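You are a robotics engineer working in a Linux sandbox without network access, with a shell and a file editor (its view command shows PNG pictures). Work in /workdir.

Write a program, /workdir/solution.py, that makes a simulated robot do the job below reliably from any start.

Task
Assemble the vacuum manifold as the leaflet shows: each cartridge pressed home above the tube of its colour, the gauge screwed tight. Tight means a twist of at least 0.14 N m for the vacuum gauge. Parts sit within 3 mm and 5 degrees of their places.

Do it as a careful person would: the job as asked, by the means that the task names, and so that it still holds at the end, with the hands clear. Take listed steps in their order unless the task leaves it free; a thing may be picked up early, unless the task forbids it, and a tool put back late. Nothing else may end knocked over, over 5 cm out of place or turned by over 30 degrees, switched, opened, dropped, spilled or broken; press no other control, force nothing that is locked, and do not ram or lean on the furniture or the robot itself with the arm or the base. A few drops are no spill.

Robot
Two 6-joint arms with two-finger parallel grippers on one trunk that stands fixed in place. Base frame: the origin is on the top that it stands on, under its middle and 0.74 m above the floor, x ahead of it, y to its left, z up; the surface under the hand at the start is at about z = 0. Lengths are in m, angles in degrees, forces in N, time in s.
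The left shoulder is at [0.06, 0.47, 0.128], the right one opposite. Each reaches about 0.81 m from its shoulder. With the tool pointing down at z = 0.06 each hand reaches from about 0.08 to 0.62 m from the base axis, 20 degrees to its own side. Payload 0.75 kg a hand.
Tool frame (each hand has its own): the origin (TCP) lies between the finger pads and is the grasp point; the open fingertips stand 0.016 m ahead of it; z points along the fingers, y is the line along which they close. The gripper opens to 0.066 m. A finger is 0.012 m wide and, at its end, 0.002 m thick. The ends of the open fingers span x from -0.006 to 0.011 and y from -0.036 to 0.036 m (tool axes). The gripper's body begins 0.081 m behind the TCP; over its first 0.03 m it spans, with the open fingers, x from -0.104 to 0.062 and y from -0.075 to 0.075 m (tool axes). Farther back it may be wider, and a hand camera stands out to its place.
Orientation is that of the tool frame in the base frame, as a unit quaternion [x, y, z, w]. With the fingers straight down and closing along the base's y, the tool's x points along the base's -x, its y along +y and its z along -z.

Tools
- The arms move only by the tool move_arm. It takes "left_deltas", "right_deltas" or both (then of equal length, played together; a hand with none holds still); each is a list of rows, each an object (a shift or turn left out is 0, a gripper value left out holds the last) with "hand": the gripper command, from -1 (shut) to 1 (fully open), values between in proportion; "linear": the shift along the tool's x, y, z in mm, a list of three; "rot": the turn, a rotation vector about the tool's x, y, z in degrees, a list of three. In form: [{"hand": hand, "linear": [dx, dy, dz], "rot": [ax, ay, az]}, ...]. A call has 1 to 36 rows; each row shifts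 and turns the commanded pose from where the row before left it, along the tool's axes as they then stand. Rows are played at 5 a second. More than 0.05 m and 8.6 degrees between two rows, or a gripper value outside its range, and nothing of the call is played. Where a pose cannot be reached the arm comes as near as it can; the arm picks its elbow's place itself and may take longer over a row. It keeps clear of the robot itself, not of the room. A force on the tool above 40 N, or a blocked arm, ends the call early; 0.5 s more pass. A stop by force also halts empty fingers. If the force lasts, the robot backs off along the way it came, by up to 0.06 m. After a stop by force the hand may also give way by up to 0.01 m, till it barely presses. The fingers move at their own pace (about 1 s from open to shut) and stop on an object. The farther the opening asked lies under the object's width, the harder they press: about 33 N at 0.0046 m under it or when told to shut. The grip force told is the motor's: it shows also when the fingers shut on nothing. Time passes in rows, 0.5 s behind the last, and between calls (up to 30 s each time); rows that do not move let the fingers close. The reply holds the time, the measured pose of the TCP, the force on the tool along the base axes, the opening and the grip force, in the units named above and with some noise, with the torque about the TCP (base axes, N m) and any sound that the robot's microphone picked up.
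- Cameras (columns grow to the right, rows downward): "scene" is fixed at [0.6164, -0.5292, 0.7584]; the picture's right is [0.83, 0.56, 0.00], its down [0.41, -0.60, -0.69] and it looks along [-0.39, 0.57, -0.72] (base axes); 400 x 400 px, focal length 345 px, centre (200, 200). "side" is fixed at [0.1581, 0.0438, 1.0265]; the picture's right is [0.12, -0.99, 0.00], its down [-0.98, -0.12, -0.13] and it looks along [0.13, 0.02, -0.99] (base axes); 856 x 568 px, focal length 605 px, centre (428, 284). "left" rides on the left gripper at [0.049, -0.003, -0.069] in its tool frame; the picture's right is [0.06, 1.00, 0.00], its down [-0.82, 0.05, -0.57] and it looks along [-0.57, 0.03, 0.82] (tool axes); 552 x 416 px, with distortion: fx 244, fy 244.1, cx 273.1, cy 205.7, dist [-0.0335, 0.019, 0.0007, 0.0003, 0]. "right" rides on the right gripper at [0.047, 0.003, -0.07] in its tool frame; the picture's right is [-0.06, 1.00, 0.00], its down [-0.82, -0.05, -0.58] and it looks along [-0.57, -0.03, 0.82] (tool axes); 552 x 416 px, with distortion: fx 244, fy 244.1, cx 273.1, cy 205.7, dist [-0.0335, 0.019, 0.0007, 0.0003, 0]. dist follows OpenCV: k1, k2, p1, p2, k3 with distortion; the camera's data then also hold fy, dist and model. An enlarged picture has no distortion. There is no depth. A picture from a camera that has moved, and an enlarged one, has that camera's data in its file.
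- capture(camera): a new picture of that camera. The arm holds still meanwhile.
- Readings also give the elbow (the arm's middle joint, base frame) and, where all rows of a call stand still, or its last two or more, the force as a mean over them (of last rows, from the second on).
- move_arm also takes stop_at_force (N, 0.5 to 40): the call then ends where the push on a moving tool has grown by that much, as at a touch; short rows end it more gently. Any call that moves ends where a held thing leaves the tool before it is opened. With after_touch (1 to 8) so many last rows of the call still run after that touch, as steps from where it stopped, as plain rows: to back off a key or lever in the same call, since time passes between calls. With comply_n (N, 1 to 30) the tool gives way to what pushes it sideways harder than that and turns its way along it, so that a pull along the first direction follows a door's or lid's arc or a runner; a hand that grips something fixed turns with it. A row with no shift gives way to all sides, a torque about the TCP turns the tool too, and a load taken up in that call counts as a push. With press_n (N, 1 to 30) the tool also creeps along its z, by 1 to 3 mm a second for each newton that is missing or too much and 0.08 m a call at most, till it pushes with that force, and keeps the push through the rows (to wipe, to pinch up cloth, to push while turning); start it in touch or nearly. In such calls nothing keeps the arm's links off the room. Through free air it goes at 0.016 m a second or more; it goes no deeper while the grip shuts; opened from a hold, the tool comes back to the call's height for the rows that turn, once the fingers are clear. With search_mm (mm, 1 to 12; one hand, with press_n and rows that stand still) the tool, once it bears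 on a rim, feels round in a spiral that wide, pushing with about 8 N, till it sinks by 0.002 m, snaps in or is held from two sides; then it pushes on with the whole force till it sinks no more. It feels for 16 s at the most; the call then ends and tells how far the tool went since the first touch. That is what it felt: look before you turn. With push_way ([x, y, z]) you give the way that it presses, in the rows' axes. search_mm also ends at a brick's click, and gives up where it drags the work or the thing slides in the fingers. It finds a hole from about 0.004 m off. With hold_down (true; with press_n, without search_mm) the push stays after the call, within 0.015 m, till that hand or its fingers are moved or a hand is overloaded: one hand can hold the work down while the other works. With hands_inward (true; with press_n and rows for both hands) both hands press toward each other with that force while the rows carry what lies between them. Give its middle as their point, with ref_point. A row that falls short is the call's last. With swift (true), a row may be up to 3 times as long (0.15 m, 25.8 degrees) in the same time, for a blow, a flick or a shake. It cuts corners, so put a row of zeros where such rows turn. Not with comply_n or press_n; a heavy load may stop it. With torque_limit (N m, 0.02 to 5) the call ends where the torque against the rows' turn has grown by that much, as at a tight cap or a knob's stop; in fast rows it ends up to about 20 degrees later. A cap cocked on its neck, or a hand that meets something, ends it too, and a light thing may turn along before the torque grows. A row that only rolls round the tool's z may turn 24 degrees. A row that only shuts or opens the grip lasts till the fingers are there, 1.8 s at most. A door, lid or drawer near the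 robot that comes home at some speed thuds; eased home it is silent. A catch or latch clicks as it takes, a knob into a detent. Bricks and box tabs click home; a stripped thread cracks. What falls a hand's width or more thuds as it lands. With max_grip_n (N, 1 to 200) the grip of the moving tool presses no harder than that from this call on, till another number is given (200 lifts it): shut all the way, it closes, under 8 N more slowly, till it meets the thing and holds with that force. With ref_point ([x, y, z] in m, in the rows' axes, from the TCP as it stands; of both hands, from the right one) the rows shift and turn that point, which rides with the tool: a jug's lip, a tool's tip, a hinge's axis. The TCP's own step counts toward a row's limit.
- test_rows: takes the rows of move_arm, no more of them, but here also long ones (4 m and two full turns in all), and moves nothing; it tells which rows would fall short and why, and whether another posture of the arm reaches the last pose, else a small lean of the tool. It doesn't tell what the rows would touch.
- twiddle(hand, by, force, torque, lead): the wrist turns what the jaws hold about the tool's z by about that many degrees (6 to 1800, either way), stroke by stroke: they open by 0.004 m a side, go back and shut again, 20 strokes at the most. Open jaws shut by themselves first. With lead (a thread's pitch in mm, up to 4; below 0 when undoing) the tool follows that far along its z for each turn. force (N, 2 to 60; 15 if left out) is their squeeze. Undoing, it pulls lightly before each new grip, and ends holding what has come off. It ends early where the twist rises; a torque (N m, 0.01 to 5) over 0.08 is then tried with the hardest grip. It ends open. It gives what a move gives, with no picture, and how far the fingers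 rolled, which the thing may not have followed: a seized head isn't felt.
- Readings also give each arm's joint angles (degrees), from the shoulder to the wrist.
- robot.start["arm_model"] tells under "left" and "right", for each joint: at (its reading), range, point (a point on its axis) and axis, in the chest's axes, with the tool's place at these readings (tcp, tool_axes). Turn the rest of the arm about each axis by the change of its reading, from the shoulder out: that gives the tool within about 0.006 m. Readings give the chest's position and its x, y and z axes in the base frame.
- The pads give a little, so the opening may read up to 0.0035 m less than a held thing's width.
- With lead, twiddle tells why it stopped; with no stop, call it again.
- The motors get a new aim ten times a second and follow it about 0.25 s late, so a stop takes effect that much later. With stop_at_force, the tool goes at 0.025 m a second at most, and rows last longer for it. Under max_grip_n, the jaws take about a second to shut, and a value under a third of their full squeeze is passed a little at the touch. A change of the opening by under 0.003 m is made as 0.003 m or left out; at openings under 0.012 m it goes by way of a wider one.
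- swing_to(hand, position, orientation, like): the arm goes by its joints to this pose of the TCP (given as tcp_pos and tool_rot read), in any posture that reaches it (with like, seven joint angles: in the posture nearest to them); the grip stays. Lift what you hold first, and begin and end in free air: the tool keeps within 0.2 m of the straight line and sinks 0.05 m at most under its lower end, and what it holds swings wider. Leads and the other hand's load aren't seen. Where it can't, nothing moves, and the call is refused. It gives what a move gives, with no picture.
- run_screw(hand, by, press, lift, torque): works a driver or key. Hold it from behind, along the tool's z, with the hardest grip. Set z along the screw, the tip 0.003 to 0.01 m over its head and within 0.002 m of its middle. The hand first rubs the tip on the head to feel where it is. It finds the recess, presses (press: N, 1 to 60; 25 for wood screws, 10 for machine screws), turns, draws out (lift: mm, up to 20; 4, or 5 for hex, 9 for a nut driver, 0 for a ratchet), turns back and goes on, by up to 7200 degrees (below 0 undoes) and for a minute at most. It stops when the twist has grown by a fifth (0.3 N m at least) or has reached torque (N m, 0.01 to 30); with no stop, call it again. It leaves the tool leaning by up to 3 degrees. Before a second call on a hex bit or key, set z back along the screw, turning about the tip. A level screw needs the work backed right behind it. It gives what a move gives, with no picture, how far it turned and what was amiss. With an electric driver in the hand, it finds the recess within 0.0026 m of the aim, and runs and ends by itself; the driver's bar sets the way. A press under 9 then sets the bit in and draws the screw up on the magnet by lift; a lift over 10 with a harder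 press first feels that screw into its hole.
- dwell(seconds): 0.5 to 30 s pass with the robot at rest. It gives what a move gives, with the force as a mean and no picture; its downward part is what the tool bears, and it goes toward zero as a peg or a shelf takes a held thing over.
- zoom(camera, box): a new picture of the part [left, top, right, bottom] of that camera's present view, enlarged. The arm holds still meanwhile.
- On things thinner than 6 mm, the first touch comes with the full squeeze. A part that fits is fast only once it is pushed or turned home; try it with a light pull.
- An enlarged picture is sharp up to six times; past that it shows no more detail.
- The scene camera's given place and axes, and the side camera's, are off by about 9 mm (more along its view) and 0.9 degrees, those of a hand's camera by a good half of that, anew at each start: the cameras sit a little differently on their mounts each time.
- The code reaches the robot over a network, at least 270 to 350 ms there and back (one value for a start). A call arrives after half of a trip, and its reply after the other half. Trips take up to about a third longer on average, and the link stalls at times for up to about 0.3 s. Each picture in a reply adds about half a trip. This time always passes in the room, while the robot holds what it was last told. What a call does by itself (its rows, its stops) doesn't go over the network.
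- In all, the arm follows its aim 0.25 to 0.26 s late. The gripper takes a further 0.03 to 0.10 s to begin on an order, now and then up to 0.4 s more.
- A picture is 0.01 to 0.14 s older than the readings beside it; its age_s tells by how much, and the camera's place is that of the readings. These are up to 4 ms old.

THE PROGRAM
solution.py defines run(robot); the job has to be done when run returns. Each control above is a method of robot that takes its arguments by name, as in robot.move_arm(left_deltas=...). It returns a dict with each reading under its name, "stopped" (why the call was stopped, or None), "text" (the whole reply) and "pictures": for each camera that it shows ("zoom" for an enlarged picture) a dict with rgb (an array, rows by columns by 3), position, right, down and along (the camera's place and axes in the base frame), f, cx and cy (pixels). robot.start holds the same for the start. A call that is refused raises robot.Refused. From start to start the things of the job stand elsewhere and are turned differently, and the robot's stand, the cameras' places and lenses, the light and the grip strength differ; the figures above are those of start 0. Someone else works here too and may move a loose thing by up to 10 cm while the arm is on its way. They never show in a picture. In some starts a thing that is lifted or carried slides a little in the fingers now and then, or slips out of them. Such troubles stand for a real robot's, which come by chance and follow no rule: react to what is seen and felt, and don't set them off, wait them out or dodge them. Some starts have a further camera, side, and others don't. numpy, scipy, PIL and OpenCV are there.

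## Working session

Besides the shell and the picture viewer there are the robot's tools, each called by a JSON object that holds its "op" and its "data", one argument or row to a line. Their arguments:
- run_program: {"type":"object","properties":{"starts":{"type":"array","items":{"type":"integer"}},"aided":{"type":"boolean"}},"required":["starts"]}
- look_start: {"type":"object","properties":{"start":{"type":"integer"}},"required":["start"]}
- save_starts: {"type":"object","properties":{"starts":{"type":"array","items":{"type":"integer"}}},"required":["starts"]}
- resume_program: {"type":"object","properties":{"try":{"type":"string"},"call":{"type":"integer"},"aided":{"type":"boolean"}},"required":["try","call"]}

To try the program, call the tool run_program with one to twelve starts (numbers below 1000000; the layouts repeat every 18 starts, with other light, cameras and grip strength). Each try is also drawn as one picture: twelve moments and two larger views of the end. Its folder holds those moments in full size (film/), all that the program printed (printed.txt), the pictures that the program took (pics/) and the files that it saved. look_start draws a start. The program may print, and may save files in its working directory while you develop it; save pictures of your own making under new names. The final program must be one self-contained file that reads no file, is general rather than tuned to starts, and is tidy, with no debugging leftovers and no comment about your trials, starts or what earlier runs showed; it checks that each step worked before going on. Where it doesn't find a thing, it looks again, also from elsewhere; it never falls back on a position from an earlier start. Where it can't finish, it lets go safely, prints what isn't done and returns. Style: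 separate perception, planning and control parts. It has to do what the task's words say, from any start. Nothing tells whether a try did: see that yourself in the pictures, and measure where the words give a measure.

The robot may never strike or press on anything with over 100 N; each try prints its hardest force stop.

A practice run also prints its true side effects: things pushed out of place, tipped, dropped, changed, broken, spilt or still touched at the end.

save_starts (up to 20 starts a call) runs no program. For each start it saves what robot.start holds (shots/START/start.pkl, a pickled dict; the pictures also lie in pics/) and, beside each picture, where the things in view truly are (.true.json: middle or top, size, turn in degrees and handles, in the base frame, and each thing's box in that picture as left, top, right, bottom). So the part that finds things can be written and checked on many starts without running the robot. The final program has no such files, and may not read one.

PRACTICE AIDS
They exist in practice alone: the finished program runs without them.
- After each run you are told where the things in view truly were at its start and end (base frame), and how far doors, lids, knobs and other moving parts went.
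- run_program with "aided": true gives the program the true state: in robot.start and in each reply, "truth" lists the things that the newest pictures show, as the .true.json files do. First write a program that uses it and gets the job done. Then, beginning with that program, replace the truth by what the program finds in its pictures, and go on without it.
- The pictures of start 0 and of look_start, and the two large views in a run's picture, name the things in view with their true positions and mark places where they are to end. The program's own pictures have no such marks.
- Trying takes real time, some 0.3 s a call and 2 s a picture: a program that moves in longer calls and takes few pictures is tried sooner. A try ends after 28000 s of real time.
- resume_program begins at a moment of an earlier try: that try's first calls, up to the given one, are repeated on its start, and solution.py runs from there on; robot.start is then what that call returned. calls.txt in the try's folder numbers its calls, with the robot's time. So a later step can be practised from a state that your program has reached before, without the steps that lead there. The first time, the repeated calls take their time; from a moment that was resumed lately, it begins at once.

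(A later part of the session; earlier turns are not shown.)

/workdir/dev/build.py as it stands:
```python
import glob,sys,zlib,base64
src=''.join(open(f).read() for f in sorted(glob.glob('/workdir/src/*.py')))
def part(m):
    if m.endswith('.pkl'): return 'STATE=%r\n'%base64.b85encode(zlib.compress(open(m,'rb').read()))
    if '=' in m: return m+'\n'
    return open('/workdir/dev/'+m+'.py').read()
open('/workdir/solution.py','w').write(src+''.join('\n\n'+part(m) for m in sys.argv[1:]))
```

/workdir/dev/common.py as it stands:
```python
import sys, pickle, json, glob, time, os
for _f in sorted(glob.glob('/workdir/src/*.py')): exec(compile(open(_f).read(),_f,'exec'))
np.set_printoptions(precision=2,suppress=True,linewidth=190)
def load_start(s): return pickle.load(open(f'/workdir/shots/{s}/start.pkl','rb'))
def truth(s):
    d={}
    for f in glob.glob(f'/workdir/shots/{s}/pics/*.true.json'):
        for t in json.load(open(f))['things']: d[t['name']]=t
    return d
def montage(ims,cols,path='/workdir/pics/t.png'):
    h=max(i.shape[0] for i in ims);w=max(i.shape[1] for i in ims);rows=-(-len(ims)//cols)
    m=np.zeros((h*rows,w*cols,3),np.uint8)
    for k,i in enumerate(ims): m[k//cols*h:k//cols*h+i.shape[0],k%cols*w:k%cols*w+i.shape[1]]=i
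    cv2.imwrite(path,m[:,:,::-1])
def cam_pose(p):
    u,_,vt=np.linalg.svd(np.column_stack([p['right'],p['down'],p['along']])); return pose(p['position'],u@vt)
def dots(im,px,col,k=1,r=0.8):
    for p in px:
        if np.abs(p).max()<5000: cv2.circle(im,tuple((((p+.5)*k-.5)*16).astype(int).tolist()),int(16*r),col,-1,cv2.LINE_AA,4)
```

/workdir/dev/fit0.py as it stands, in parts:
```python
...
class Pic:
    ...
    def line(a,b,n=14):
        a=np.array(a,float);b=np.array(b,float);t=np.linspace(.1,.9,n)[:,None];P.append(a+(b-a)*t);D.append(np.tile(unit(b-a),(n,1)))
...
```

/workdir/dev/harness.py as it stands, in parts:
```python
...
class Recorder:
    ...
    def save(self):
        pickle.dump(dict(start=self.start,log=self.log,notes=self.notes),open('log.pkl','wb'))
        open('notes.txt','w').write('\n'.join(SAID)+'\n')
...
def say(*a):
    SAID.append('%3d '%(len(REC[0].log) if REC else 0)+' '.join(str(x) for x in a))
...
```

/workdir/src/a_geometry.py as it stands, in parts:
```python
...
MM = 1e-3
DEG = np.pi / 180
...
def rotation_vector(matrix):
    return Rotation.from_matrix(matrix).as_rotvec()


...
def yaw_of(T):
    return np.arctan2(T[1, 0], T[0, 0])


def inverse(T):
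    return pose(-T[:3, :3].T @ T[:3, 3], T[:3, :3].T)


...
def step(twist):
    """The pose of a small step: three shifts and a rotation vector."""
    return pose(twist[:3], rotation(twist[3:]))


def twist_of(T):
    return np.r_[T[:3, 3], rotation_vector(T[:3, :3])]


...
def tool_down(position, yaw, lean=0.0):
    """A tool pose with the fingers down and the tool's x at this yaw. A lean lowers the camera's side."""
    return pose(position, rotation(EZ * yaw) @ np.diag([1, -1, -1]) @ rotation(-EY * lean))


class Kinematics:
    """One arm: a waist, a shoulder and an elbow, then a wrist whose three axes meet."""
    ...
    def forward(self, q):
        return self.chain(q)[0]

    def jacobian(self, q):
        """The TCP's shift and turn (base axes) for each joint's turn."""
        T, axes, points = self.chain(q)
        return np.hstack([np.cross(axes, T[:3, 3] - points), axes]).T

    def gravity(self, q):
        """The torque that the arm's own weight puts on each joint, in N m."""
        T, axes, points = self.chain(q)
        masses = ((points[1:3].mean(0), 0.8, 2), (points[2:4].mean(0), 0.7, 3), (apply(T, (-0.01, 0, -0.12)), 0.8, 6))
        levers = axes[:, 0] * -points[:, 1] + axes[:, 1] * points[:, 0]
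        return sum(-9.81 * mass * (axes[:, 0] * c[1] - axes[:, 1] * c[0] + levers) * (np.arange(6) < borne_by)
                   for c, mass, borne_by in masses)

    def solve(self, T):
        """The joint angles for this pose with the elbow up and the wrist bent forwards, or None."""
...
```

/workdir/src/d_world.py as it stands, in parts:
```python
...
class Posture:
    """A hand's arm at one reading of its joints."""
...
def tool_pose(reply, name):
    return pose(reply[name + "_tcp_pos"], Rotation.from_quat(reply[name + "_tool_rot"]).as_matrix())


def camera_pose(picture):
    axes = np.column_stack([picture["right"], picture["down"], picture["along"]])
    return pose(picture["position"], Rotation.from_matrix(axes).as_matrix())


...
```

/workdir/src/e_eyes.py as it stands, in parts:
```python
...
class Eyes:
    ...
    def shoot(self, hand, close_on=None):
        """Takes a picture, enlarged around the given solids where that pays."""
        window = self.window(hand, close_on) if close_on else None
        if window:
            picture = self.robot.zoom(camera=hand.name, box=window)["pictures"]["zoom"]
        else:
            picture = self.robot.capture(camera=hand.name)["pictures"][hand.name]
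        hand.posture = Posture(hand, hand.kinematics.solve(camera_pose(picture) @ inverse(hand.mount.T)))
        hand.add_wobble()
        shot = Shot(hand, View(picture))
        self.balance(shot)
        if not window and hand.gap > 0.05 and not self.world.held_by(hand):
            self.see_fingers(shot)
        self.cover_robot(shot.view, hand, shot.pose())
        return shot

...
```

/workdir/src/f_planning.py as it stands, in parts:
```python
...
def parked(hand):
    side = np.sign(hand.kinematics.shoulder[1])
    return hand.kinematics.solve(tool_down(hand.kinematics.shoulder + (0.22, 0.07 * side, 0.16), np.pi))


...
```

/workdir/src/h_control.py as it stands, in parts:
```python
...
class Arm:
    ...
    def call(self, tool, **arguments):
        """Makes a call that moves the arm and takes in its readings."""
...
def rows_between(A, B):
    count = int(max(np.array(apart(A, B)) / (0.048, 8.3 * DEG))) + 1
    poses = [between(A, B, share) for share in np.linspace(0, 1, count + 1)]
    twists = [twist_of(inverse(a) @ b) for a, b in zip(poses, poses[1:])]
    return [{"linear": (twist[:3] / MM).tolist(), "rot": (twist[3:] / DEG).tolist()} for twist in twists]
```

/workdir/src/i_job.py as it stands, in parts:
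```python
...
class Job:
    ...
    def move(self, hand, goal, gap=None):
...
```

View /workdir/pics/t.png

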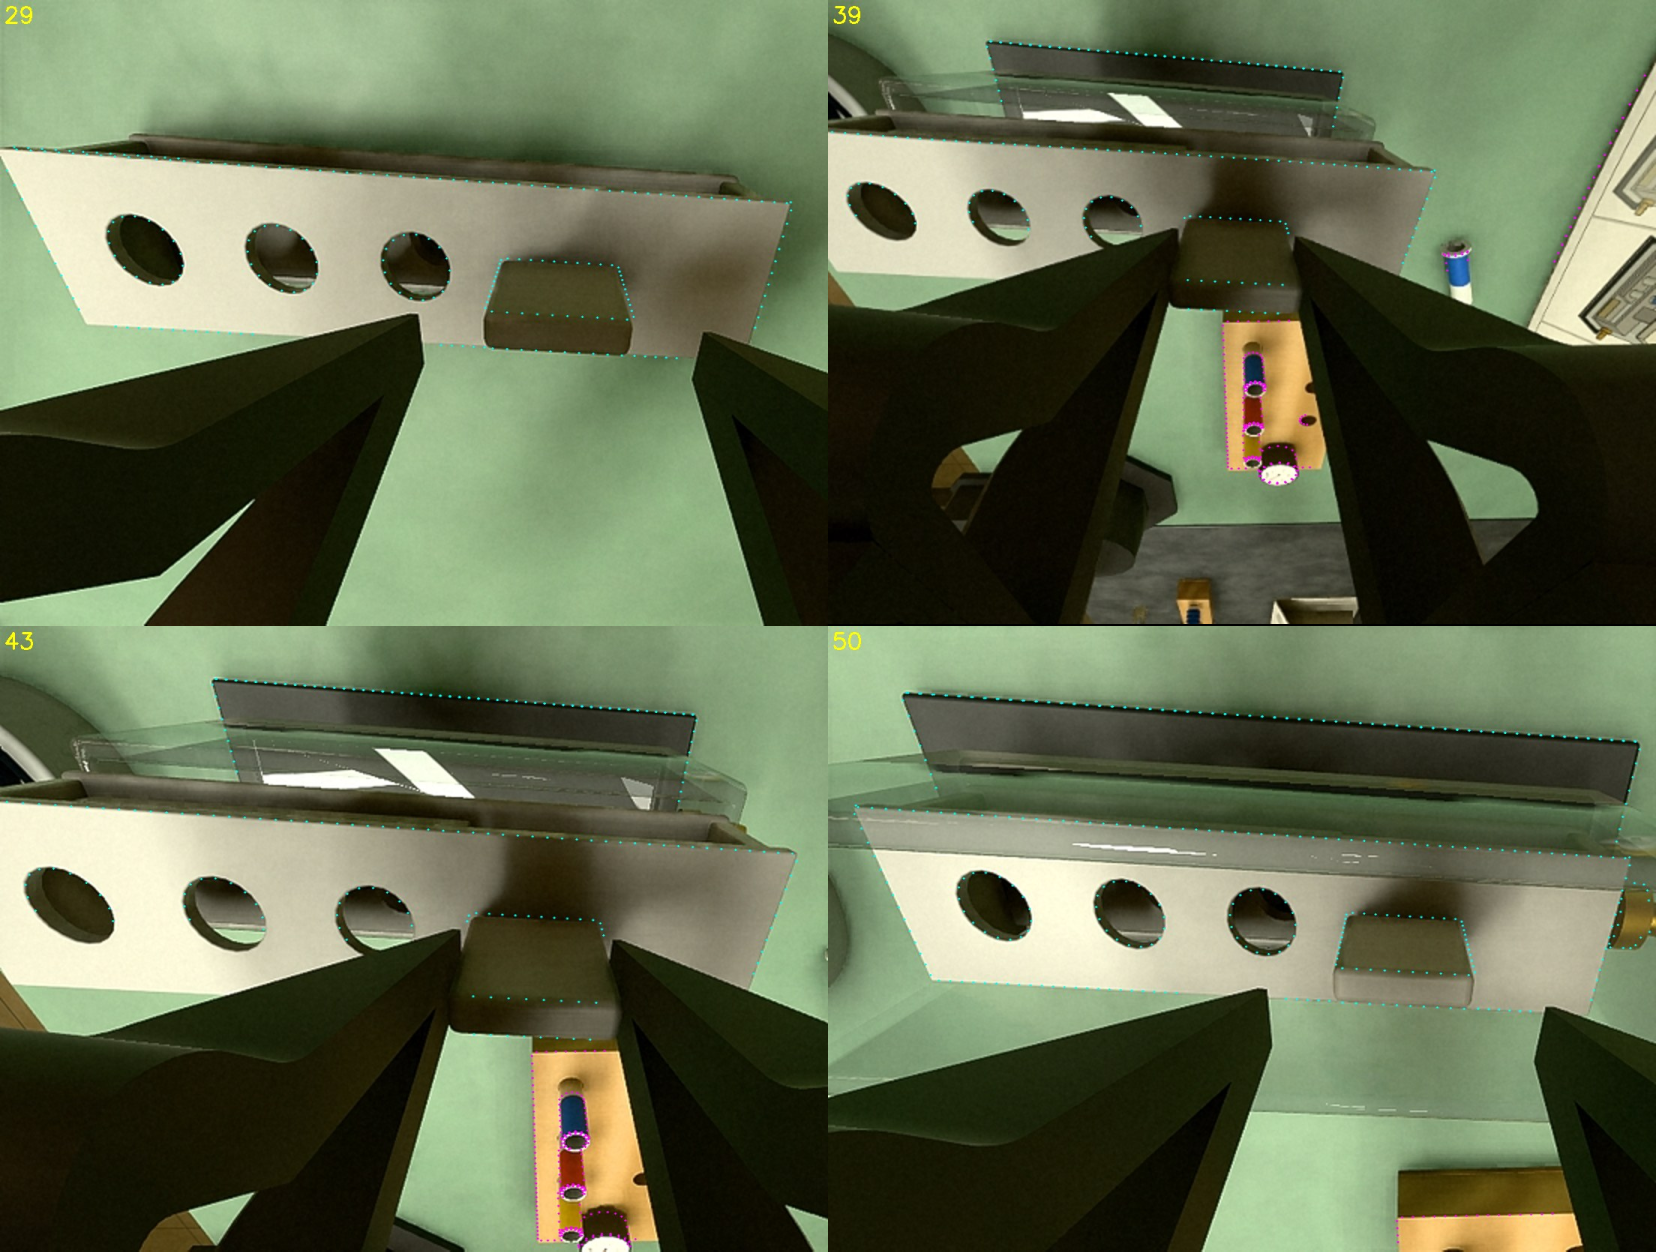

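```bash
cd /workdir && cat > dev/j1.py <<'E'
import pickle,sys,glob,numpy as np
np.set_printoptions(precision=2,suppress=True,linewidth=200,sign=' ')
d=pickle.load(open(glob.glob('/workdir/runs/%s*'%sys.argv[1])[0]+'/log.pkl','rb'))
f=lambda v,p=2:' '.join('%6.*f'%(p,x) for x in np.degrees(v))
for n in d['notes'][int(sys.argv[2]):]:
    if n[0]=='move': print(n[1][0],'dq',f(n[3]-n[2],1),'| err',f(n[4]-n[3]),'| lead',f(n[5]),'| q',f(n[4][[1,2,4]],0))
E
python3 dev/j1.py 013 13
```

```text
l dq   29.2    3.8   22.7    2.2  -28.3  -26.6 | err  -0.19   0.01  -0.26  -0.25   0.05   0.12 | lead   0.13   0.31   0.40   0.20  -0.24  -0.17 | q    -19    125     73
l dq    0.6    3.0    5.8    0.1   -8.4    0.2 | err   0.15   0.14  -0.16  -0.17   0.13   0.24 | lead   0.13   0.31   0.40   0.20  -0.24   0.17 | q    -16    131     65
l dq    0.1    0.7    0.4    0.2   -0.9    0.1 | err   0.32   0.12  -0.21  -0.22   0.04   0.41 | lead   0.13   0.32   0.40   0.20  -0.24   0.17 | q    -16    132     64
l dq   -0.3   -0.1    0.2    0.2   -0.0   -0.4 | err  -0.36   0.06  -0.01   0.44  -0.01  -0.46 | lead  -0.13  -0.32   0.40   0.20  -0.24  -0.17 | q    -16    132     64
l dq    0.4   -0.1    0.0   -0.4    0.0    0.5 | err   0.36   0.09   0.23  -0.32  -0.05   0.33 | lead   0.13  -0.32   0.40  -0.20  -0.14   0.17 | q    -16    132     64
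l dq   -0.4    1.8    1.9    0.3   -4.0   -0.3 | err  -0.02   0.38  -0.64   0.10   0.39   0.00 | lead  -0.13   0.32   0.40   0.20  -0.24  -0.17 | q    -14    134     60
l dq    0.0   -0.4    0.6   -0.1   -0.4   -0.0 | err  -0.19  -0.00   0.33  -0.22  -0.40  -0.03 | lead   0.00  -0.32   0.40  -0.20  -0.24  -0.17 | q    -14    135     59
l dq    0.0   -3.2   -4.0    0.0    7.1   -0.1 | err  -0.03   0.24  -0.35   0.25   0.36  -0.34 | lead   0.00  -0.31  -0.40   0.09   0.24  -0.17 | q    -17    130     67
l dq   56.4   49.3  -82.3    0.4   31.7   16.6 | err  -0.11   0.99  -2.25  -0.42   1.50   0.31 | lead   0.13   0.50  -0.40   0.20   0.24   0.17 | q     33     46    100
l dq    0.1   -1.1    3.0    1.0   -2.7   -0.4 | err  -0.07   1.78  -1.29   0.15   0.56   0.04 | lead   0.13  -0.50   0.40   0.20  -0.24  -0.17 | q     32     50     97
l dq    0.1   -1.8    1.3   -0.1   -0.6   -0.0 | err  -0.06  -0.29   0.59  -0.31  -0.53  -0.28 | lead   0.13  -0.50   0.40  -0.20  -0.24  -0.17 | q     30     51     96
l dq    0.1    0.2   -0.1    0.3    0.1    0.3 | err   0.00  -0.24   0.22   0.12  -0.01  -0.07 | lead   0.13   0.50  -0.29   0.20   0.24   0.17 | q     30     52     96
l dq   -0.0    0.9   -0.8    0.0   -0.0    0.1 | err   0.00   0.16  -1.72   0.19   0.78   0.41 | lead   0.09   0.50  -0.40   0.20   0.12   0.17 | q     31     50     96
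l dq   -0.0   -0.2    1.7   -0.2   -0.8   -0.4 | err   0.04   0.26   0.17  -0.05  -0.13  -0.07 | lead   0.07  -0.50   0.40  -0.20  -0.24  -0.17 | q     31     52     95
l dq   -0.0   -0.3   -0.2    0.0    0.1    0.1 | err  -0.07   0.13  -0.23   0.06   0.36   0.27 | lead  -0.13  -0.50  -0.40   0.19   0.24   0.17 | q     30     52     95
l dq    0.1    1.1   18.9   -0.0  -20.2   -0.5 | err   0.08  -0.63  -0.82   0.12   0.28  -0.65 | lead   0.13   0.50   0.40  -0.09  -0.24  -0.17 | q     31     70     76
l dq   -0.0   -1.9   -8.3   -0.0   10.2    0.1 | err  -0.03   0.38   0.72  -0.00  -0.53   0.30 | lead  -0.05  -0.50  -0.40  -0.19   0.24   0.17 | q     30     63     85
l dq  -86.6  -52.8   38.1   -0.4   16.6    9.3 | err  -0.26   0.39   0.64   0.58   0.04   0.02 | lead  -0.13  -0.30   0.40  -0.20   0.24   0.17 | q    -23    102    101
r dq   69.4   18.3   10.9   -0.8  -29.8   20.0 | err  -0.29   0.10   0.16  -0.41   0.42   0.01 | lead   0.13   0.37   0.40  -0.20  -0.24   0.17 | q     -5    113     70
r dq    0.0    1.6    5.6    0.6   -9.3   -0.2 | err   0.03   0.44  -0.17   0.23  -0.17  -0.29 | lead   0.13   0.37   0.40   0.20  -0.24  -0.17 | q     -3    119     61
r dq    0.1   -0.2    0.6   -0.4   -0.7    0.6 | err  -0.05   0.30   0.03  -0.02  -0.23  -0.26 | lead   0.13  -0.37   0.40  -0.20  -0.24   0.17 | q     -3    119     60
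r dq    0.1   -0.3   -0.0    0.0    0.2    0.3 | err   0.10   0.19   0.19  -0.04  -0.00   0.31 | lead   0.13  -0.37   0.13  -0.03   0.24   0.17 | q     -3    120     60
r dq   -0.1   -0.2   -0.2    0.0    0.0   -0.3 | err  -0.07  -0.30  -0.13   0.22   0.18  -0.00 | lead  -0.13  -0.37  -0.40   0.20   0.24  -0.17 | q     -4    119     60
r dq    0.1    2.0    2.1   -0.2   -3.8    0.0 | err  -0.07  -0.17  -0.16  -0.16  -0.18  -0.10 | lead   0.13   0.37   0.40  -0.20  -0.24  -0.13 | q     -2    121     56
r dq    0.1    0.2    0.2    0.2    0.2    0.1 | err   0.15  -0.00   0.02  -0.12   0.09   0.10 | lead   0.13   0.37   0.40   0.20   0.24   0.17 | q     -2    121     56
r dq   -0.0   -3.3   -4.4   -0.0    7.7    0.0 | err   0.05   0.38   0.02  -0.06  -0.03  -0.29 | lead   0.13  -0.37  -0.40   0.13   0.24   0.17 | q     -5    117     64
r dq   29.2   29.5  -55.2    0.3   26.0   -5.9 | err   0.00   0.31  -1.16  -0.39   0.31  -0.14 | lead   0.13   0.48   0.40   0.20  -0.24  -0.17 | q     25     61     90
r dq    0.2   -0.6    2.2    0.4   -1.3    0.4 | err   0.03   0.68  -0.21  -0.22  -0.08   0.04 | lead   0.13  -0.48   0.40   0.20  -0.24   0.17 | q     25     64     89
r dq   -0.0   -0.7    0.2    0.2    0.1   -0.0 | err   0.05  -0.04   0.04   0.10   0.42   0.13 | lead  -0.09  -0.48   0.40   0.20   0.24  -0.17 | q     24     64     89
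r dq   -0.1    0.5    8.8   -0.1   -9.7   -0.2 | err  -0.01  -0.64  -0.47  -0.20   0.43  -0.04 | lead  -0.13   0.48   0.40  -0.20  -0.24  -0.17 | q     24     72     80
r dq    0.1    1.0    0.3    0.2   -0.5    0.3 | err   0.07  -0.07   0.36   0.14  -0.69   0.54 | lead   0.13   0.48   0.40   0.20  -0.24   0.17 | q     25     73     79
r dq   -0.1    0.1   -0.4   -0.1    0.7   -0.5 | err  -0.10   0.36  -0.42   0.08   0.45  -0.29 | lead  -0.13   0.48  -0.40  -0.20   0.24  -0.17 | q     25     72     80
r dq    0.1   -0.4    0.4   -0.1   -0.4    0.3 | err   0.11   0.32   0.27  -0.27  -0.23   0.08 | lead   0.13  -0.48   0.40  -0.20  -0.24   0.17 | q     25     73     79
r dq   -0.1    1.8    6.2    0.3   -8.3   -0.1 | err   0.01  -0.79  -0.64   0.32   0.54  -0.03 | lead  -0.13   0.49   0.40   0.20  -0.24  -0.17 | q     26     79     71
r dq   -0.1   -2.3   -7.9   -0.0   10.2    0.0 | err  -0.16   0.37   0.54   0.10  -0.34  -0.06 | lead  -0.13  -0.48  -0.40   0.06   0.24   0.17 | q     25     71     81
```

```bash
cd /workdir && cat > dev/j2.py <<'E'
exec(open('/workdir/dev/common.py').read())
path=glob.glob('/workdir/runs/%s*'%sys.argv[1])[0]
d=pickle.load(open(path+'/log.pkl','rb')); st=d['start']
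K={h:Kinematics(st['arm_model'][h],np.array(st['chest position'])) for h in('left','right')}
C={h:tool_pose(st,h) for h in K}; f=lambda v,p=2:' '.join('%6.*f'%(p,x) for x in np.degrees(v)); prev={h:K[h].solve(C[h]) for h in K}
for i,(name,kw,r) in enumerate(d['log']):
    for h in K:
        rows=kw.get(h+'_deltas')
        if rows:
            for row in rows: C[h]=C[h]@step(np.r_[np.array(row.get('linear',[0,0,0]))*MM,np.array(row.get('rot',[0,0,0]))*DEG])
            q=K[h].solve(tool_pose(r,h)); qc=K[h].solve(C[h])
            if r['stopped']: C[h]=tool_pose(r,h)
            if i+1>=int(sys.argv[2]) and i+1<=int(sys.argv[3]):
                J=K[h].jacobian(q); tau=J.T@np.r_[r[h+'_contact_force'],r[h+'_ft_torque']]
                print(i+1,h[0],'n%2d'%len(rows),'dcmd',f(qc-prev[h],1),'| q-cmd',f(q-qc),'| tau',' '.join('%5.2f'%x for x in tau),'| g %.1f %.1f'%tuple(K[h].gravity(q)[1:3]))
            prev[h]=qc; last=q
        elif kw.get('camera')==h and int(sys.argv[2])<=i+1<=int(sys.argv[3]):
            p=list(r['pictures'].values())[0]; M=inverse(tool_pose(st,h))@camera_pose(st['pictures'][h])
            dq=K[h].solve(camera_pose(p)@inverse(M))-last
            if np.abs(dq).max()>0.05*DEG: print(i+1,'   picture: crept',f(dq))
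E
python3 dev/j2.py 013 24 76
```

```text
24 r n36 dcmd -123.0   -0.7   11.1   34.8    7.2  142.6 | q-cmd  -1.06  -0.10   0.05   0.83  -0.45  -1.03 | tau  0.14 -0.80 -1.26  0.03 -0.37  0.02 | g 2.2 3.4
25 r n 1 dcmd   -1.2   -0.0    0.1    0.3    0.1    1.3 | q-cmd  -1.06  -0.09   0.02   1.06  -0.38  -1.01 | tau  0.23 -0.62 -0.34  0.10 -0.13  0.02 | g 2.2 3.4
26 l n10 dcmd   28.5    4.6   23.1    2.0  -28.7  -27.2 | q-cmd  -0.61  -0.23  -0.24   1.01   0.05  -0.35 | tau  0.03 -0.81 -0.94  0.05  0.31 -0.01 | g 2.5 3.3
27    picture: crept  -0.18  -0.27   0.39  -0.06  -0.17  -0.30
28 l n 5 dcmd    0.4    2.9    5.8    0.1   -8.4    0.6 | q-cmd  -0.45  -0.27  -0.04   0.84  -0.03  -0.76 | tau  0.06 -0.77 -0.85 -0.07  0.28 -0.04 | g 2.6 3.1
29    picture: crept  -0.31  -0.30   0.29   0.09  -0.13  -0.45
30 l n 3 dcmd    0.1    0.7    0.4    0.1   -0.9    0.1 | q-cmd  -0.41  -0.44   0.03   0.71  -0.13  -0.80 | tau  0.13 -0.90 -0.92 -0.00  0.34 -0.05 | g 2.6 3.1
31 l n 3 dcmd   -0.6   -0.7    0.2    0.2   -0.0   -0.7 | q-cmd  -0.52   0.25   0.02   1.16  -0.14  -0.93 | tau -0.10 -0.37 -2.28  0.10 -1.27  0.04 | g 2.6 3.1
32 l n 3 dcmd    0.6   -0.1    0.0   -0.8    0.1    0.8 | q-cmd  -0.42   0.33   0.25   1.23  -0.30  -0.92 | tau -0.29  0.08 -1.26 -0.08 -0.75  0.04 | g 2.6 3.1
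33 l n 4 dcmd   -0.7    2.4    1.9    0.7   -4.1   -0.6 | q-cmd  -0.11   0.14  -0.40   0.98   0.17  -0.60 | tau  0.20 -0.71 -0.81  0.08  0.28 -0.02 | g 2.7 3.0
34 l n 3 dcmd    0.2   -1.0    0.6   -0.5   -0.4    0.0 | q-cmd  -0.44   0.77  -0.07   1.17  -0.25  -0.64 | tau -0.14 -0.10 -2.01  0.07 -1.16  0.06 | g 2.7 3.0
35 l n 1 dcmd    0.0    0.0    0.0    0.0    0.0    0.0 | q-cmd  -0.19   0.47   0.18   0.95  -0.39  -0.29 | tau -0.23 -0.39 -1.75  0.17 -0.90 -0.02 | g 2.7 3.0
36 l n 4 dcmd    0.1   -3.1   -4.8    0.4    7.6   -0.1 | q-cmd  -0.31   0.59   0.68   0.86  -0.45  -0.62 | tau -0.01  1.42  0.87 -0.13 -0.79 -0.00 | g 2.6 3.2
37    picture: crept  -0.26  -0.25   0.18  -0.00  -0.01  -0.39
38 l n15 dcmd   55.9   50.5  -82.9    1.1   32.1   15.9 | q-cmd  -0.11   0.11  -0.73  -0.21   0.64   0.07 | tau  0.46  2.57  4.30  0.06  2.86 -0.02 | g 7.4 3.4
39    picture: crept  -0.03  -1.00   1.74  -0.04  -0.92  -0.12
40 l n 3 dcmd    0.1   -2.1    3.8    1.0   -3.2   -0.7 | q-cmd  -0.21   1.92  -1.14  -0.10   0.79   0.34 | tau -0.68 -0.29 -4.43 -0.26 -4.25  0.03 | g 7.4 3.4
41 l n 3 dcmd    0.1   -1.8    1.3   -0.5   -0.6   -0.0 | q-cmd  -0.27   1.61  -0.55  -0.01   0.26   0.05 | tau -0.32 -0.09 -3.85  0.01 -3.66 -0.02 | g 7.2 3.4
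42 l n 3 dcmd    0.1    1.2   -0.8    0.7    0.6    0.6 | q-cmd  -0.27   0.38   0.35  -0.29  -0.22  -0.36 | tau  0.35  0.63  0.08  0.03 -0.31 -0.02 | g 7.2 3.4
43    picture: crept   0.02  -0.80   1.39  -0.13  -0.69  -0.09
44 l n 3 dcmd   -0.0    0.9   -1.0    0.0   -0.1    0.1 | q-cmd  -0.21  -0.26   0.16  -0.23  -0.03  -0.04 | tau  0.39  2.31  4.40 -0.08  2.94 -0.01 | g 7.2 3.4
45 l n 3 dcmd   -0.0   -1.2    2.5   -0.6   -1.1   -0.8 | q-cmd  -0.14   0.99  -0.46   0.12   0.19   0.23 | tau -0.42 -0.81 -2.92 -0.03 -2.29 -0.00 | g 7.3 3.4
46 l n 3 dcmd   -0.2   -0.3   -1.0    0.4    0.6    0.4 | q-cmd  -0.02   1.11   0.11  -0.22   0.07   0.15 | tau  0.11  1.67  0.05 -0.01 -0.84  0.02 | g 7.2 3.4
47 l n 9 dcmd    0.3    2.3   19.4   -0.3  -20.6   -0.9 | q-cmd  -0.20  -0.65  -1.27   0.18   0.74  -0.16 | tau -0.05 -6.42 -5.38  0.19 -1.07 -0.01 | g 7.3 3.4
48 l n 1 dcmd    0.0    0.0    0.0    0.0    0.0    0.0 | q-cmd  -0.21  -0.19  -0.99  -0.22   0.62  -0.18 | tau -0.20 -1.48 -0.90  0.03  0.06  0.01 | g 7.3 3.4
49 l n 6 dcmd   -0.2   -3.0   -9.0   -0.1   10.7    0.4 | q-cmd  -0.03   1.27   0.40  -0.09  -0.35  -0.24 | tau -0.05  2.07  0.59  0.00 -0.73 -0.01 | g 7.2 3.5
50    picture: crept  -0.02  -0.57   0.91  -0.11  -0.38  -0.03
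51 l n18 dcmd  -86.0  -52.6   39.8   -1.0   16.4   10.0 | q-cmd  -0.98   0.89   0.20   1.02  -0.47  -0.96 | tau  0.03  0.11 -2.31  0.17 -1.79 -0.00 | g 2.2 3.4
52 r n11 dcmd   68.2   18.8   11.7   -0.0  -30.3   18.8 | q-cmd  -0.13  -0.55  -0.61  -0.11   0.55   0.20 | tau -0.50 -0.82 -1.08 -0.22  0.01  0.03 | g 4.0 3.3
53    picture: crept   0.04  -0.14   0.14  -0.08   0.04   0.02
54 r n 5 dcmd    0.1    1.6    5.6    1.0   -9.3   -0.5 | q-cmd  -0.09  -0.28  -0.60  -0.41   0.42   0.30 | tau  0.34 -1.04 -1.10  0.09  0.05 -0.03 | g 4.0 3.2
55    picture: crept  -0.09  -0.14   0.23   0.09  -0.10  -0.17
56 r n 3 dcmd    0.1   -1.0    0.6   -0.8   -0.7    0.9 | q-cmd  -0.23   0.61  -0.34   0.07   0.09  -0.48 | tau -0.09  0.07 -2.60 -0.05 -1.45  0.01 | g 4.0 3.2
57 r n 3 dcmd    0.1   -0.3   -0.3    0.2    0.7    0.3 | q-cmd  -0.13   0.80   0.13  -0.14  -0.39  -0.17 | tau -0.05  1.22  0.00 -0.13 -0.90 -0.03 | g 4.0 3.1
58 r n 3 dcmd   -0.4   -0.2   -0.7    0.3    0.0   -0.6 | q-cmd   0.07   0.50   0.53  -0.16  -0.21   0.16 | tau  0.42  1.54  1.09  0.14 -0.05 -0.04 | g 3.9 3.2
59 r n 4 dcmd    0.3    2.7    2.9   -0.6   -4.3    0.0 | q-cmd  -0.26  -0.39  -0.43   0.08   0.09   0.02 | tau -0.29 -1.24 -1.42 -0.08 -0.04  0.05 | g 4.0 3.1
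60 r n 3 dcmd    0.1    0.2    0.2    0.6    0.7    0.4 | q-cmd  -0.12  -0.40  -0.41  -0.44  -0.30  -0.18 | tau  0.15 -1.05 -1.42 -0.00 -0.61 -0.01 | g 4.0 3.1
61 r n 1 dcmd    0.0    0.0    0.0    0.0    0.0    0.0 | q-cmd  -0.11  -0.42  -0.28  -0.10  -0.29   0.16 | tau -0.23 -0.85 -0.82 -0.03 -0.35  0.05 | g 4.0 3.1
62 r n 5 dcmd    0.0   -4.0   -5.2   -0.1    7.7    0.0 | q-cmd  -0.08   0.67   0.54  -0.10  -0.31  -0.13 | tau  0.33  1.65  0.92  0.16 -0.52 -0.01 | g 3.9 3.2
63    picture: crept  -0.08  -0.14   0.12   0.05   0.08  -0.04
64 r n11 dcmd   29.2   30.0  -54.5    0.4   25.6   -6.3 | q-cmd  -0.09   0.33  -1.19  -0.56   0.44   0.13 | tau  0.04 -1.56 -1.17  0.02 -0.03  0.05 | g 6.9 3.5
65    picture: crept  -0.00  -0.29   0.71  -0.06  -0.24  -0.05
66 r n 3 dcmd    0.2   -1.6    2.2    0.4   -1.3    0.7 | q-cmd  -0.06   1.68  -0.69  -0.85   0.12  -0.21 | tau -0.44 -0.56 -3.97 -0.27 -3.03 -0.02 | g 6.9 3.5
67 r n 3 dcmd   -0.3   -0.7    0.2    0.2    0.6   -0.4 | q-cmd   0.23   1.62  -0.63  -0.75   0.05   0.26 | tau  0.37  0.47 -2.98  0.05 -3.07 -0.03 | g 6.8 3.5
68 r n 5 dcmd   -0.0    1.5    8.7   -0.5  -10.1   -0.2 | q-cmd   0.18  -0.03  -1.02  -0.56   0.93   0.25 | tau -0.05 -1.70 -1.41  0.02 -0.13  0.08 | g 6.8 3.5
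69    picture: crept  -0.04  -0.24   0.43  -0.02  -0.19  -0.17
70 r n 3 dcmd    0.3    1.1    0.3    0.6   -0.5    0.6 | q-cmd  -0.07  -0.36  -0.19  -0.85   0.04   0.30 | tau  0.05 -1.50 -1.02 -0.09  0.04 -0.06 | g 6.8 3.5
71 r n 3 dcmd   -0.3    0.1   -1.2   -0.5    1.2   -0.9 | q-cmd   0.10  -0.01   0.20  -0.37   0.01   0.34 | tau  0.09  0.73  3.00  0.15  1.95  0.02 | g 6.8 3.5
72 r n 3 dcmd    0.4   -1.3    1.2   -0.1   -0.9    0.6 | q-cmd  -0.04   1.28  -0.33  -0.64   0.26   0.09 | tau -0.17 -0.33 -3.65 -0.08 -2.65 -0.01 | g 6.8 3.5
73 r n 5 dcmd   -0.3    2.7    6.2    0.7   -8.3   -0.5 | q-cmd   0.14  -0.48  -0.96  -0.75   0.79   0.44 | tau  0.35 -6.29 -4.60  0.00 -0.39 -0.01 | g 6.9 3.4
74 r n 1 dcmd    0.0    0.0    0.0    0.0    0.0    0.0 | q-cmd   0.17  -0.04  -0.77  -0.89   0.56   0.53 | tau  0.18 -1.42 -0.83  0.04  0.10  0.01 | g 6.9 3.4
75 r n 6 dcmd   -0.1   -3.4   -8.6   -0.2   10.7    0.4 | q-cmd   0.11   1.35   0.48  -0.62  -0.24   0.08 | tau -0.09  2.38  0.93  0.08 -0.62  0.01 | g 6.8 3.5
76    picture: crept  -0.02  -0.26   0.33  -0.13   0.03  -0.05
```

```bash
cd /workdir && cat > dev/j3.py <<'E'
exec(open('/workdir/dev/common.py').read())
for path in sys.argv[1:]:
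  d=pickle.load(open(glob.glob('/workdir/runs/%s*'%path)[0]+'/log.pkl','rb')); st=d['start']; last=st
  for i,(name,kw,r) in enumerate(d['log']):
    if 'left_tcp_pos' in r and not r['pictures']: last=r
    elif r['pictures']:
        h=kw['camera']; p=list(r['pictures'].values())[0]; M=inverse(tool_pose(st,h))@camera_pose(st['pictures'][h])
        T=camera_pose(p)@inverse(M); L=tool_pose(last,h); t=twist_of(inverse(L)@T)
        print(i+1,h[0],name,'tool',t[:3]/MM,t[3:]/DEG,'base',(T-L)[:3,3]/MM,'yaw %.0f'%(yaw_of(L)/DEG),L[:3,3], [k for k in r if k not in('pictures','text','stopped','truth')] if i<3 else '')
print(p['position'],p['right'],last[h+'_tcp_pos'],last[h+'_tool_rot'],last[h+'_joint angles']); print(last['text']); print(r['text'])
E
python3 dev/j3.py 013
```

```text
3 l capture tool [-0.06 -2.15 -0.16] [-0.01  0.04  0.18] base [1.96 0.16 0.87] yaw -110 [0.33 0.23 0.41] ['taken']
5 l capture tool [-0.21 -1.87 -0.24] [-0.02 -0.01  0.06] base [1.73 0.04 0.79] yaw -121 [0.26 0.33 0.35] 
7 l capture tool [ 0.77 -0.06  0.18] [-0.06 -0.11  0.12] base [-0.53  0.3  -0.51] yaw 145 [0.23 0.19 0.4 ] 
9 l capture tool [ 2.29 -1.99  1.05] [-0.01 -0.05 -0.  ] base [ 0.42  3.18 -0.07] yaw 49 [0.27 0.4  0.4 ] 
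11 l capture tool [ 0.09 -2.21 -0.26] [-0.07  0.08  0.25] base [1.76 0.61 1.22] yaw -90 [0.09 0.18 0.39] 
15 r capture tool [-0.27  0.36 -0.54] [0.01 0.06 0.01] base [ 0.25 -0.57  0.33] yaw 110 [ 0.33 -0.23  0.41] 
17 r capture tool [-0.73  0.18 -0.81] [-0.01  0.18 -0.06] base [ 0.32 -1.05  0.14] yaw 121 [ 0.26 -0.33  0.35] 
19 r capture tool [ 1.46 -0.41 -0.42] [ 0.1   0.01 -0.06] base [-0.99 -1.19 -0.27] yaw -145 [ 0.23 -0.19  0.4 ] 
21 r capture tool [1.22 0.3  0.35] [-0.06  0.22 -0.08] base [ 0.65 -1.1   0.25] yaw -49 [ 0.27 -0.39  0.4 ] 
23 r capture tool [ 0.24  0.38 -0.52] [-0.    0.14 -0.23] base [ 0.06 -0.12  0.68] yaw 90 [ 0.09 -0.18  0.39] 
27 l capture tool [ 1.73 -0.22  0.77] [-0.09  0.01  0.13] base [-1.18  1.24 -0.84] yaw 126 [0.3  0.41 0.15] 
29 l zoom tool [1.48 0.06 0.04] [-0.05 -0.16  0.1 ] base [-0.81  1.24 -0.09] yaw 126 [0.3  0.41 0.11] 
37 l zoom tool [ 1.4   0.17 -0.23] [-0.06 -0.06  0.14] base [-0.66  1.25  0.18] yaw 125 [0.3  0.41 0.12] 
39 l capture tool [ 2.4  -0.85  0.03] [-0.11 -0.15  0.04] base [-0.59  2.47 -0.11] yaw 84 [ 0.25 -0.01  0.21] 
43 l zoom tool [ 2.29 -0.93  0.15] [-0.16 -0.03  0.06] base [-0.67  2.36 -0.27] yaw 84 [ 0.24 -0.    0.2 ] 
50 l zoom tool [ 2.19 -0.6  -0.35] [-0.12  0.01  0.  ] base [-0.34  2.26  0.23] yaw 84 [ 0.24 -0.01  0.15] 
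53 r capture tool [ 0.87 -0.02 -0.09] [ 0.07  0.04 -0.05] base [-0.52 -0.7   0.06] yaw -128 [ 0.27 -0.22  0.14] 
55 r zoom tool [ 0.93 -0.18  0.26] [-0.08 -0.01 -0.05] base [-0.4  -0.84 -0.31] yaw -127 [ 0.27 -0.21  0.1 ] 
63 r zoom tool [ 0.88 -0.35 -0.21] [-0.03  0.06  0.06] base [-0.28 -0.91  0.17] yaw -128 [ 0.26 -0.22  0.12] 
65 r capture tool [ 1.81 -0.04  1.16] [ 0.05  0.18 -0.07] base [-0.02 -1.74 -1.26] yaw -94 [0.14 0.02 0.2 ] 
69 r zoom tool [ 1.22 -0.3   0.19] [ 0.02  0.01 -0.14] base [ 0.24 -1.22 -0.26] yaw -93 [0.14 0.01 0.15] 
76 r zoom tool [ 1.54 -0.54 -0.49] [ 0.12  0.11 -0.05] base [ 0.42 -1.6   0.43] yaw -94 [0.14 0.01 0.15] 
[ 0.13 -0.04  0.21] [-0.99  0.12 -0.03] [0.1369, 0.0114, 0.1452] [-0.684, 0.729, 0.005, 0.029] [81.6, 24.6, 0.0, 71.4, -1.7, 81.1, -4.6]
time_s: 164.6
left_tcp_pos: [0.2781, 0.5344, 0.2843]
left_tool_rot: [0.008, 0.999, -0.031, 0.004]
left_contact_force: [2.1, -0.2, -0.6]
left_ft_torque: [0.0, -0.06, 0.02]
left_finger_gap: 0.0445
left_grip_force: 0.1
left_joint angles: [-19.6, -23.4, 0.0, 102.5, 3.6, 101.7, -19.9]
left_elbow: [-0.0008, 0.448, 0.4269]
right_tcp_pos: [0.1369, 0.0114, 0.1452]
right_tool_rot: [-0.684, 0.729, 0.005, 0.029]
right_contact_force: [0.5, 1.9, -5.4]
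right_ft_torque: [0.3, 0.05, 0.0]
right_finger_gap: 0.0198
right_grip_force: 0.1
right_joint angles: [81.6, 24.6, 0.0, 71.4, -1.7, 81.1, -4.6]
right_elbow: [0.0859, -0.2929, 0.3762]
right joints allow a turn about the tool's z of: [180.0, -170.0]
chest position: [0.0, 0.0, 0.128]
chest axes: [[1.0, 0.0, 0.0], [0.0, 1.0, 0.0], [0.0, 0.0, 1.0]]
2.29 times; it has an f, cx and cy of its own
```

```bash
cd /workdir && cat > dev/j4.py <<'E'
exec(open('/workdir/dev/common.py').read())
for path in sys.argv[1:]:
  d=pickle.load(open(glob.glob('/workdir/runs/%s*'%path)[0]+'/log.pkl','rb')); st=d['start']
  for h in('left','right'):
    K=Kinematics(st['arm_model'][h],np.array(st['chest position'])); E=[];C=[]; last=None
    for name,kw,r in [('',{},st)]+d['log']:
        if h+'_tcp_pos' in r and (not kw or h+'_deltas' in kw):
            q=np.array(r[h+'_joint angles'])[Kinematics.JOINTS]*DEG; F=K.forward(q); T=tool_pose(r,h); last=F
            E.append(np.r_[(T-F)[:3,3]/MM,rotation_vector(T[:3,:3]@F[:3,:3].T)/DEG])
        if kw.get('camera')==h or not kw:
            p=r['pictures'][h] if h in r['pictures'] else r['pictures']['zoom']; C.append(twist_of(inverse(last)@camera_pose(p)))
    E=np.array(E);C=np.array(C); print(path,h,'tcp-fk mean',E.mean(0),'sd',E.std(0),' cam in fk: sd',C.std(0)/np.r_[[MM]*3,[DEG]*3], 'start',(C[0]-C.mean(0))/np.r_[[MM]*3,[DEG]*3])
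print(repr(p['position']),repr(p['right']))
E
python3 dev/j4.py 013 008_start0 008_start8 011_start24
```

```text
013 left tcp-fk mean [ 0.04 -0.04  0.02 -0.02 -0.02  0.04] sd [0.29 0.22 0.29 0.06 0.07 0.08]  cam in fk: sd [0.97 0.92 0.54 0.1  0.05 0.04] start [-1.37  0.99  0.03 -0.03 -0.06 -0.07]
013 right tcp-fk mean [ 0.01  0.04  0.11  0.04 -0.02 -0.06] sd [0.24 0.18 0.19 0.06 0.06 0.05]  cam in fk: sd [0.66 0.39 0.51 0.05 0.08 0.04] start [-0.44  0.32  0.19 -0.11 -0.02 -0.03]
008_start0 left tcp-fk mean [ 0.14 -0.08  0.01  0.   -0.02  0.05] sd [0.18 0.17 0.3  0.06 0.08 0.06]  cam in fk: sd [0.82 0.75 0.59 0.07 0.07 0.03] start [-1.23  0.25 -0.74 -0.01  0.08 -0.04]
008_start0 right tcp-fk mean [ 0.06 -0.13 -0.09 -0.    0.03 -0.05] sd [0.2  0.26 0.28 0.06 0.07 0.04]  cam in fk: sd [0.67 0.59 0.36 0.09 0.1  0.07] start [ 0.65 -0.18  0.23 -0.09 -0.07  0.02]
008_start8 left tcp-fk mean [-0.    0.23 -0.12  0.   -0.02  0.07] sd [0.21 0.25 0.16 0.08 0.05 0.06]  cam in fk: sd [0.99 0.98 0.45 0.09 0.13 0.11] start [-0.22 -1.37 -0.14  0.08  0.01  0.03]
008_start8 right tcp-fk mean [-0.12  0.17 -0.16 -0.02  0.03 -0.03] sd [0.14 0.24 0.26 0.08 0.06 0.08]  cam in fk: sd [0.7  1.31 0.26 0.15 0.11 0.05] start [0.88 0.42 0.53 0.19 0.09 0.05]
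011_start24 left tcp-fk mean [-0.01 -0.1  -0.28  0.02  0.01  0.03] sd [0.2  0.24 0.24 0.08 0.06 0.03]  cam in fk: sd [0.53 0.87 0.54 0.13 0.11 0.06] start [ 0.31  1.16  0.47 -0.03 -0.09 -0.01]
011_start24 right tcp-fk mean [ 0.03 -0.16 -0.05  0.03 -0.01 -0.05] sd [0.17 0.16 0.19 0.07 0.08 0.07]  cam in fk: sd [0.58 0.23 0.19 0.07 0.08 0.08] start [ 0.    0.14 -0.05 -0.05 -0.07 -0.03]
array([ 0.06, -0.17,  0.47]) array([ 0.86, -0.31,  0.41])
```

```bash
cd /workdir && python3 - <<'E'
p='/workdir/src/e_eyes.py'
s=open(p).read()
s=s.replace('''        hand.posture = Posture(hand, hand.kinematics.solve(camera_pose(picture) @ inverse(hand.mount.T)))
''','')
open(p,'w').write(s)
E
cat > dev/exp_fr.py <<'E'
def run(robot):
    rec=Recorder(robot); REC.append(rec); rng=np.random.default_rng(1)
    try:
        job=Job(rec); job.move(job.hands[1],parked(job.hands[1])); hand=job.hands[0]; arm=job.arms[hand]; K=hand.kinematics
        for spot in ((0.24,0.0,0.2),(0.3,0.25,0.2)):
            q0=K.solve(tool_down(spot,84*DEG+(spot[1]>0)*60*DEG)); job.move(hand,q0); rec.dwell(seconds=1.0)
            c=hand.posture.reading.copy(); base=c.copy()
            for k in range(45):
                d=rng.normal(0,1,6)*rng.choice([0.3,0.7,1.5])*DEG*np.array([.5,1,1,.7,.7,.7])-0.25*(c-base)
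                rows=rows_between(K.forward(c),K.forward(c+d/2))+rows_between(K.forward(c+d/2),K.forward(c+d)); c=c+d
                arm.rows(rows); qs=[hand.posture.reading]
                for _ in range(2 if k%3==0 else 1):
                    arm.call('dwell',seconds=0.5); qs.append(hand.posture.reading)
                rec.notes.append(('fr',spot,c.copy(),qs))
    except Exception: say(traceback.format_exc())
    rec.save()
E
python3 dev/build.py harness exp_fr
```

```text
(no output)
```

{"op": "run_program", "data": {
  "starts": [4],
  "aided": true
}}

```text
start 4: the program ran to its end; ended at 285 s after 215 calls; force stops 0; side effects: none; picture: runs/014_start4/film.png
truly, at the start (base frame, m): manifold tank middle [0.22, -0.005, 0.053], turned -5.0 degrees; collection rack middle [0.268, 0.396, 0.042], turned 36.0 degrees; manifold lid middle [0.112, 0.268, 0.016], turned 93.0 degrees; red collection tube middle [0.265, -0.225, 0.042], turned -90.0 degrees; yellow collection tube middle [0.265, -0.275, 0.042], turned -90.0 degrees; blue collection tube middle [0.265, -0.175, 0.042], turned -90.0 degrees; vacuum gauge middle [0.295, -0.33, 0.04], turned -90.0 degrees; red cartridge middle [0.102, -0.263, 0.009], turned 122.0 degrees; yellow cartridge middle [0.36, 0.116, 0.009], turned -30.0 degrees; blue cartridge middle [0.442, -0.121, 0.009], turned -65.0 degrees; cartridge stand middle [0.295, -0.255, 0.016], turned -90.0 degrees; leaflet middle [0.615, -0.055, 0.133], turned -85.0 degrees
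truly, at the end (base frame, m): manifold tank middle [0.22, -0.005, 0.053], turned -5.0 degrees; collection rack middle [0.268, 0.396, 0.042], turned 36.0 degrees; manifold lid middle [0.112, 0.268, 0.016], turned 93.0 degrees; red collection tube middle [0.265, -0.225, 0.042], turned -90.0 degrees; yellow collection tube middle [0.265, -0.275, 0.042], turned -90.0 degrees; blue collection tube middle [0.265, -0.175, 0.042], turned -90.0 degrees; vacuum gauge middle [0.295, -0.33, 0.04], turned -90.0 degrees; red cartridge middle [0.102, -0.263, 0.009], turned 122.0 degrees; yellow cartridge middle [0.36, 0.116, 0.009], turned -30.0 degrees; blue cartridge middle [0.442, -0.121, 0.009], turned -65.0 degrees; cartridge stand middle [0.295, -0.255, 0.016], turned -90.0 degrees
```

```bash
cd /workdir && cat > dev/j5.py <<'E'
exec(open('/workdir/dev/common.py').read())
d=pickle.load(open(glob.glob('/workdir/runs/%s*'%sys.argv[1])[0]+'/log.pkl','rb'))
N=[n for n in d['notes'] if n[0]=='fr']; ims=[]
for spot in sorted({n[1] for n in N}):
    M=[n for n in N if n[1]==spot]; c=np.array([n[2] for n in M])/DEG; q0=np.array([n[3][0] for n in M])/DEG; q1=np.array([n[3][1] for n in M])/DEG; q2=np.array([n[3][-1] for n in M])/DEG
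    print(spot,c[0],'creep1',np.abs(q1-q0).mean(0),np.abs(q1-q0).max(0),'creep2',np.abs(q2-q1)[::3].mean(0))
    for j in range(6):
        im=np.full((270,270,3),255,np.uint8); cv2.line(im,(135,0),(135,270),(200,200,200)); cv2.line(im,(0,135),(270,135),(200,200,200))
        m=(q2-c)[:,j].mean()
        # x: command relative to where the joint was; y: joint's move
        for k in range(1,len(M)):
            x=c[k,j]+m-q2[k-1,j]; 
            for y,col in((q0[k,j]-q2[k-1,j],(255,150,150)),(q2[k,j]-q2[k-1,j],(0,0,200))): cv2.circle(im,(int(135+45*x),int(135-45*y)),2,col,-1)
        cv2.line(im,(0,270),(270,0),(220,220,220)); cv2.putText(im,'J%d'%(j+1),(5,20),0,.6,(0,0,0)); cv2.rectangle(im,(0,0),(269,269),(0,0,0)); ims.append(im)
montage(ims,6)
E
python3 dev/j5.py 014
```

```text
(0.24, 0.0, 0.2) [ 69.17  31.72  49.82  -0.23  99.1  -26.45] creep1 [0.02 0.06 0.11 0.04 0.11 0.04] [0.08 0.2  0.33 0.2  0.41 0.31] creep2 [0.02 0.04 0.07 0.04 0.05 0.02]
(0.3, 0.25, 0.2) [ 42.7   -7.47 103.11   0.38  83.86   8.33] creep1 [0.03 0.04 0.05 0.05 0.06 0.07] [0.2  0.18 0.2  0.26 0.27 0.38] creep2 [0.01 0.03 0.04 0.01 0.03 0.04]
```

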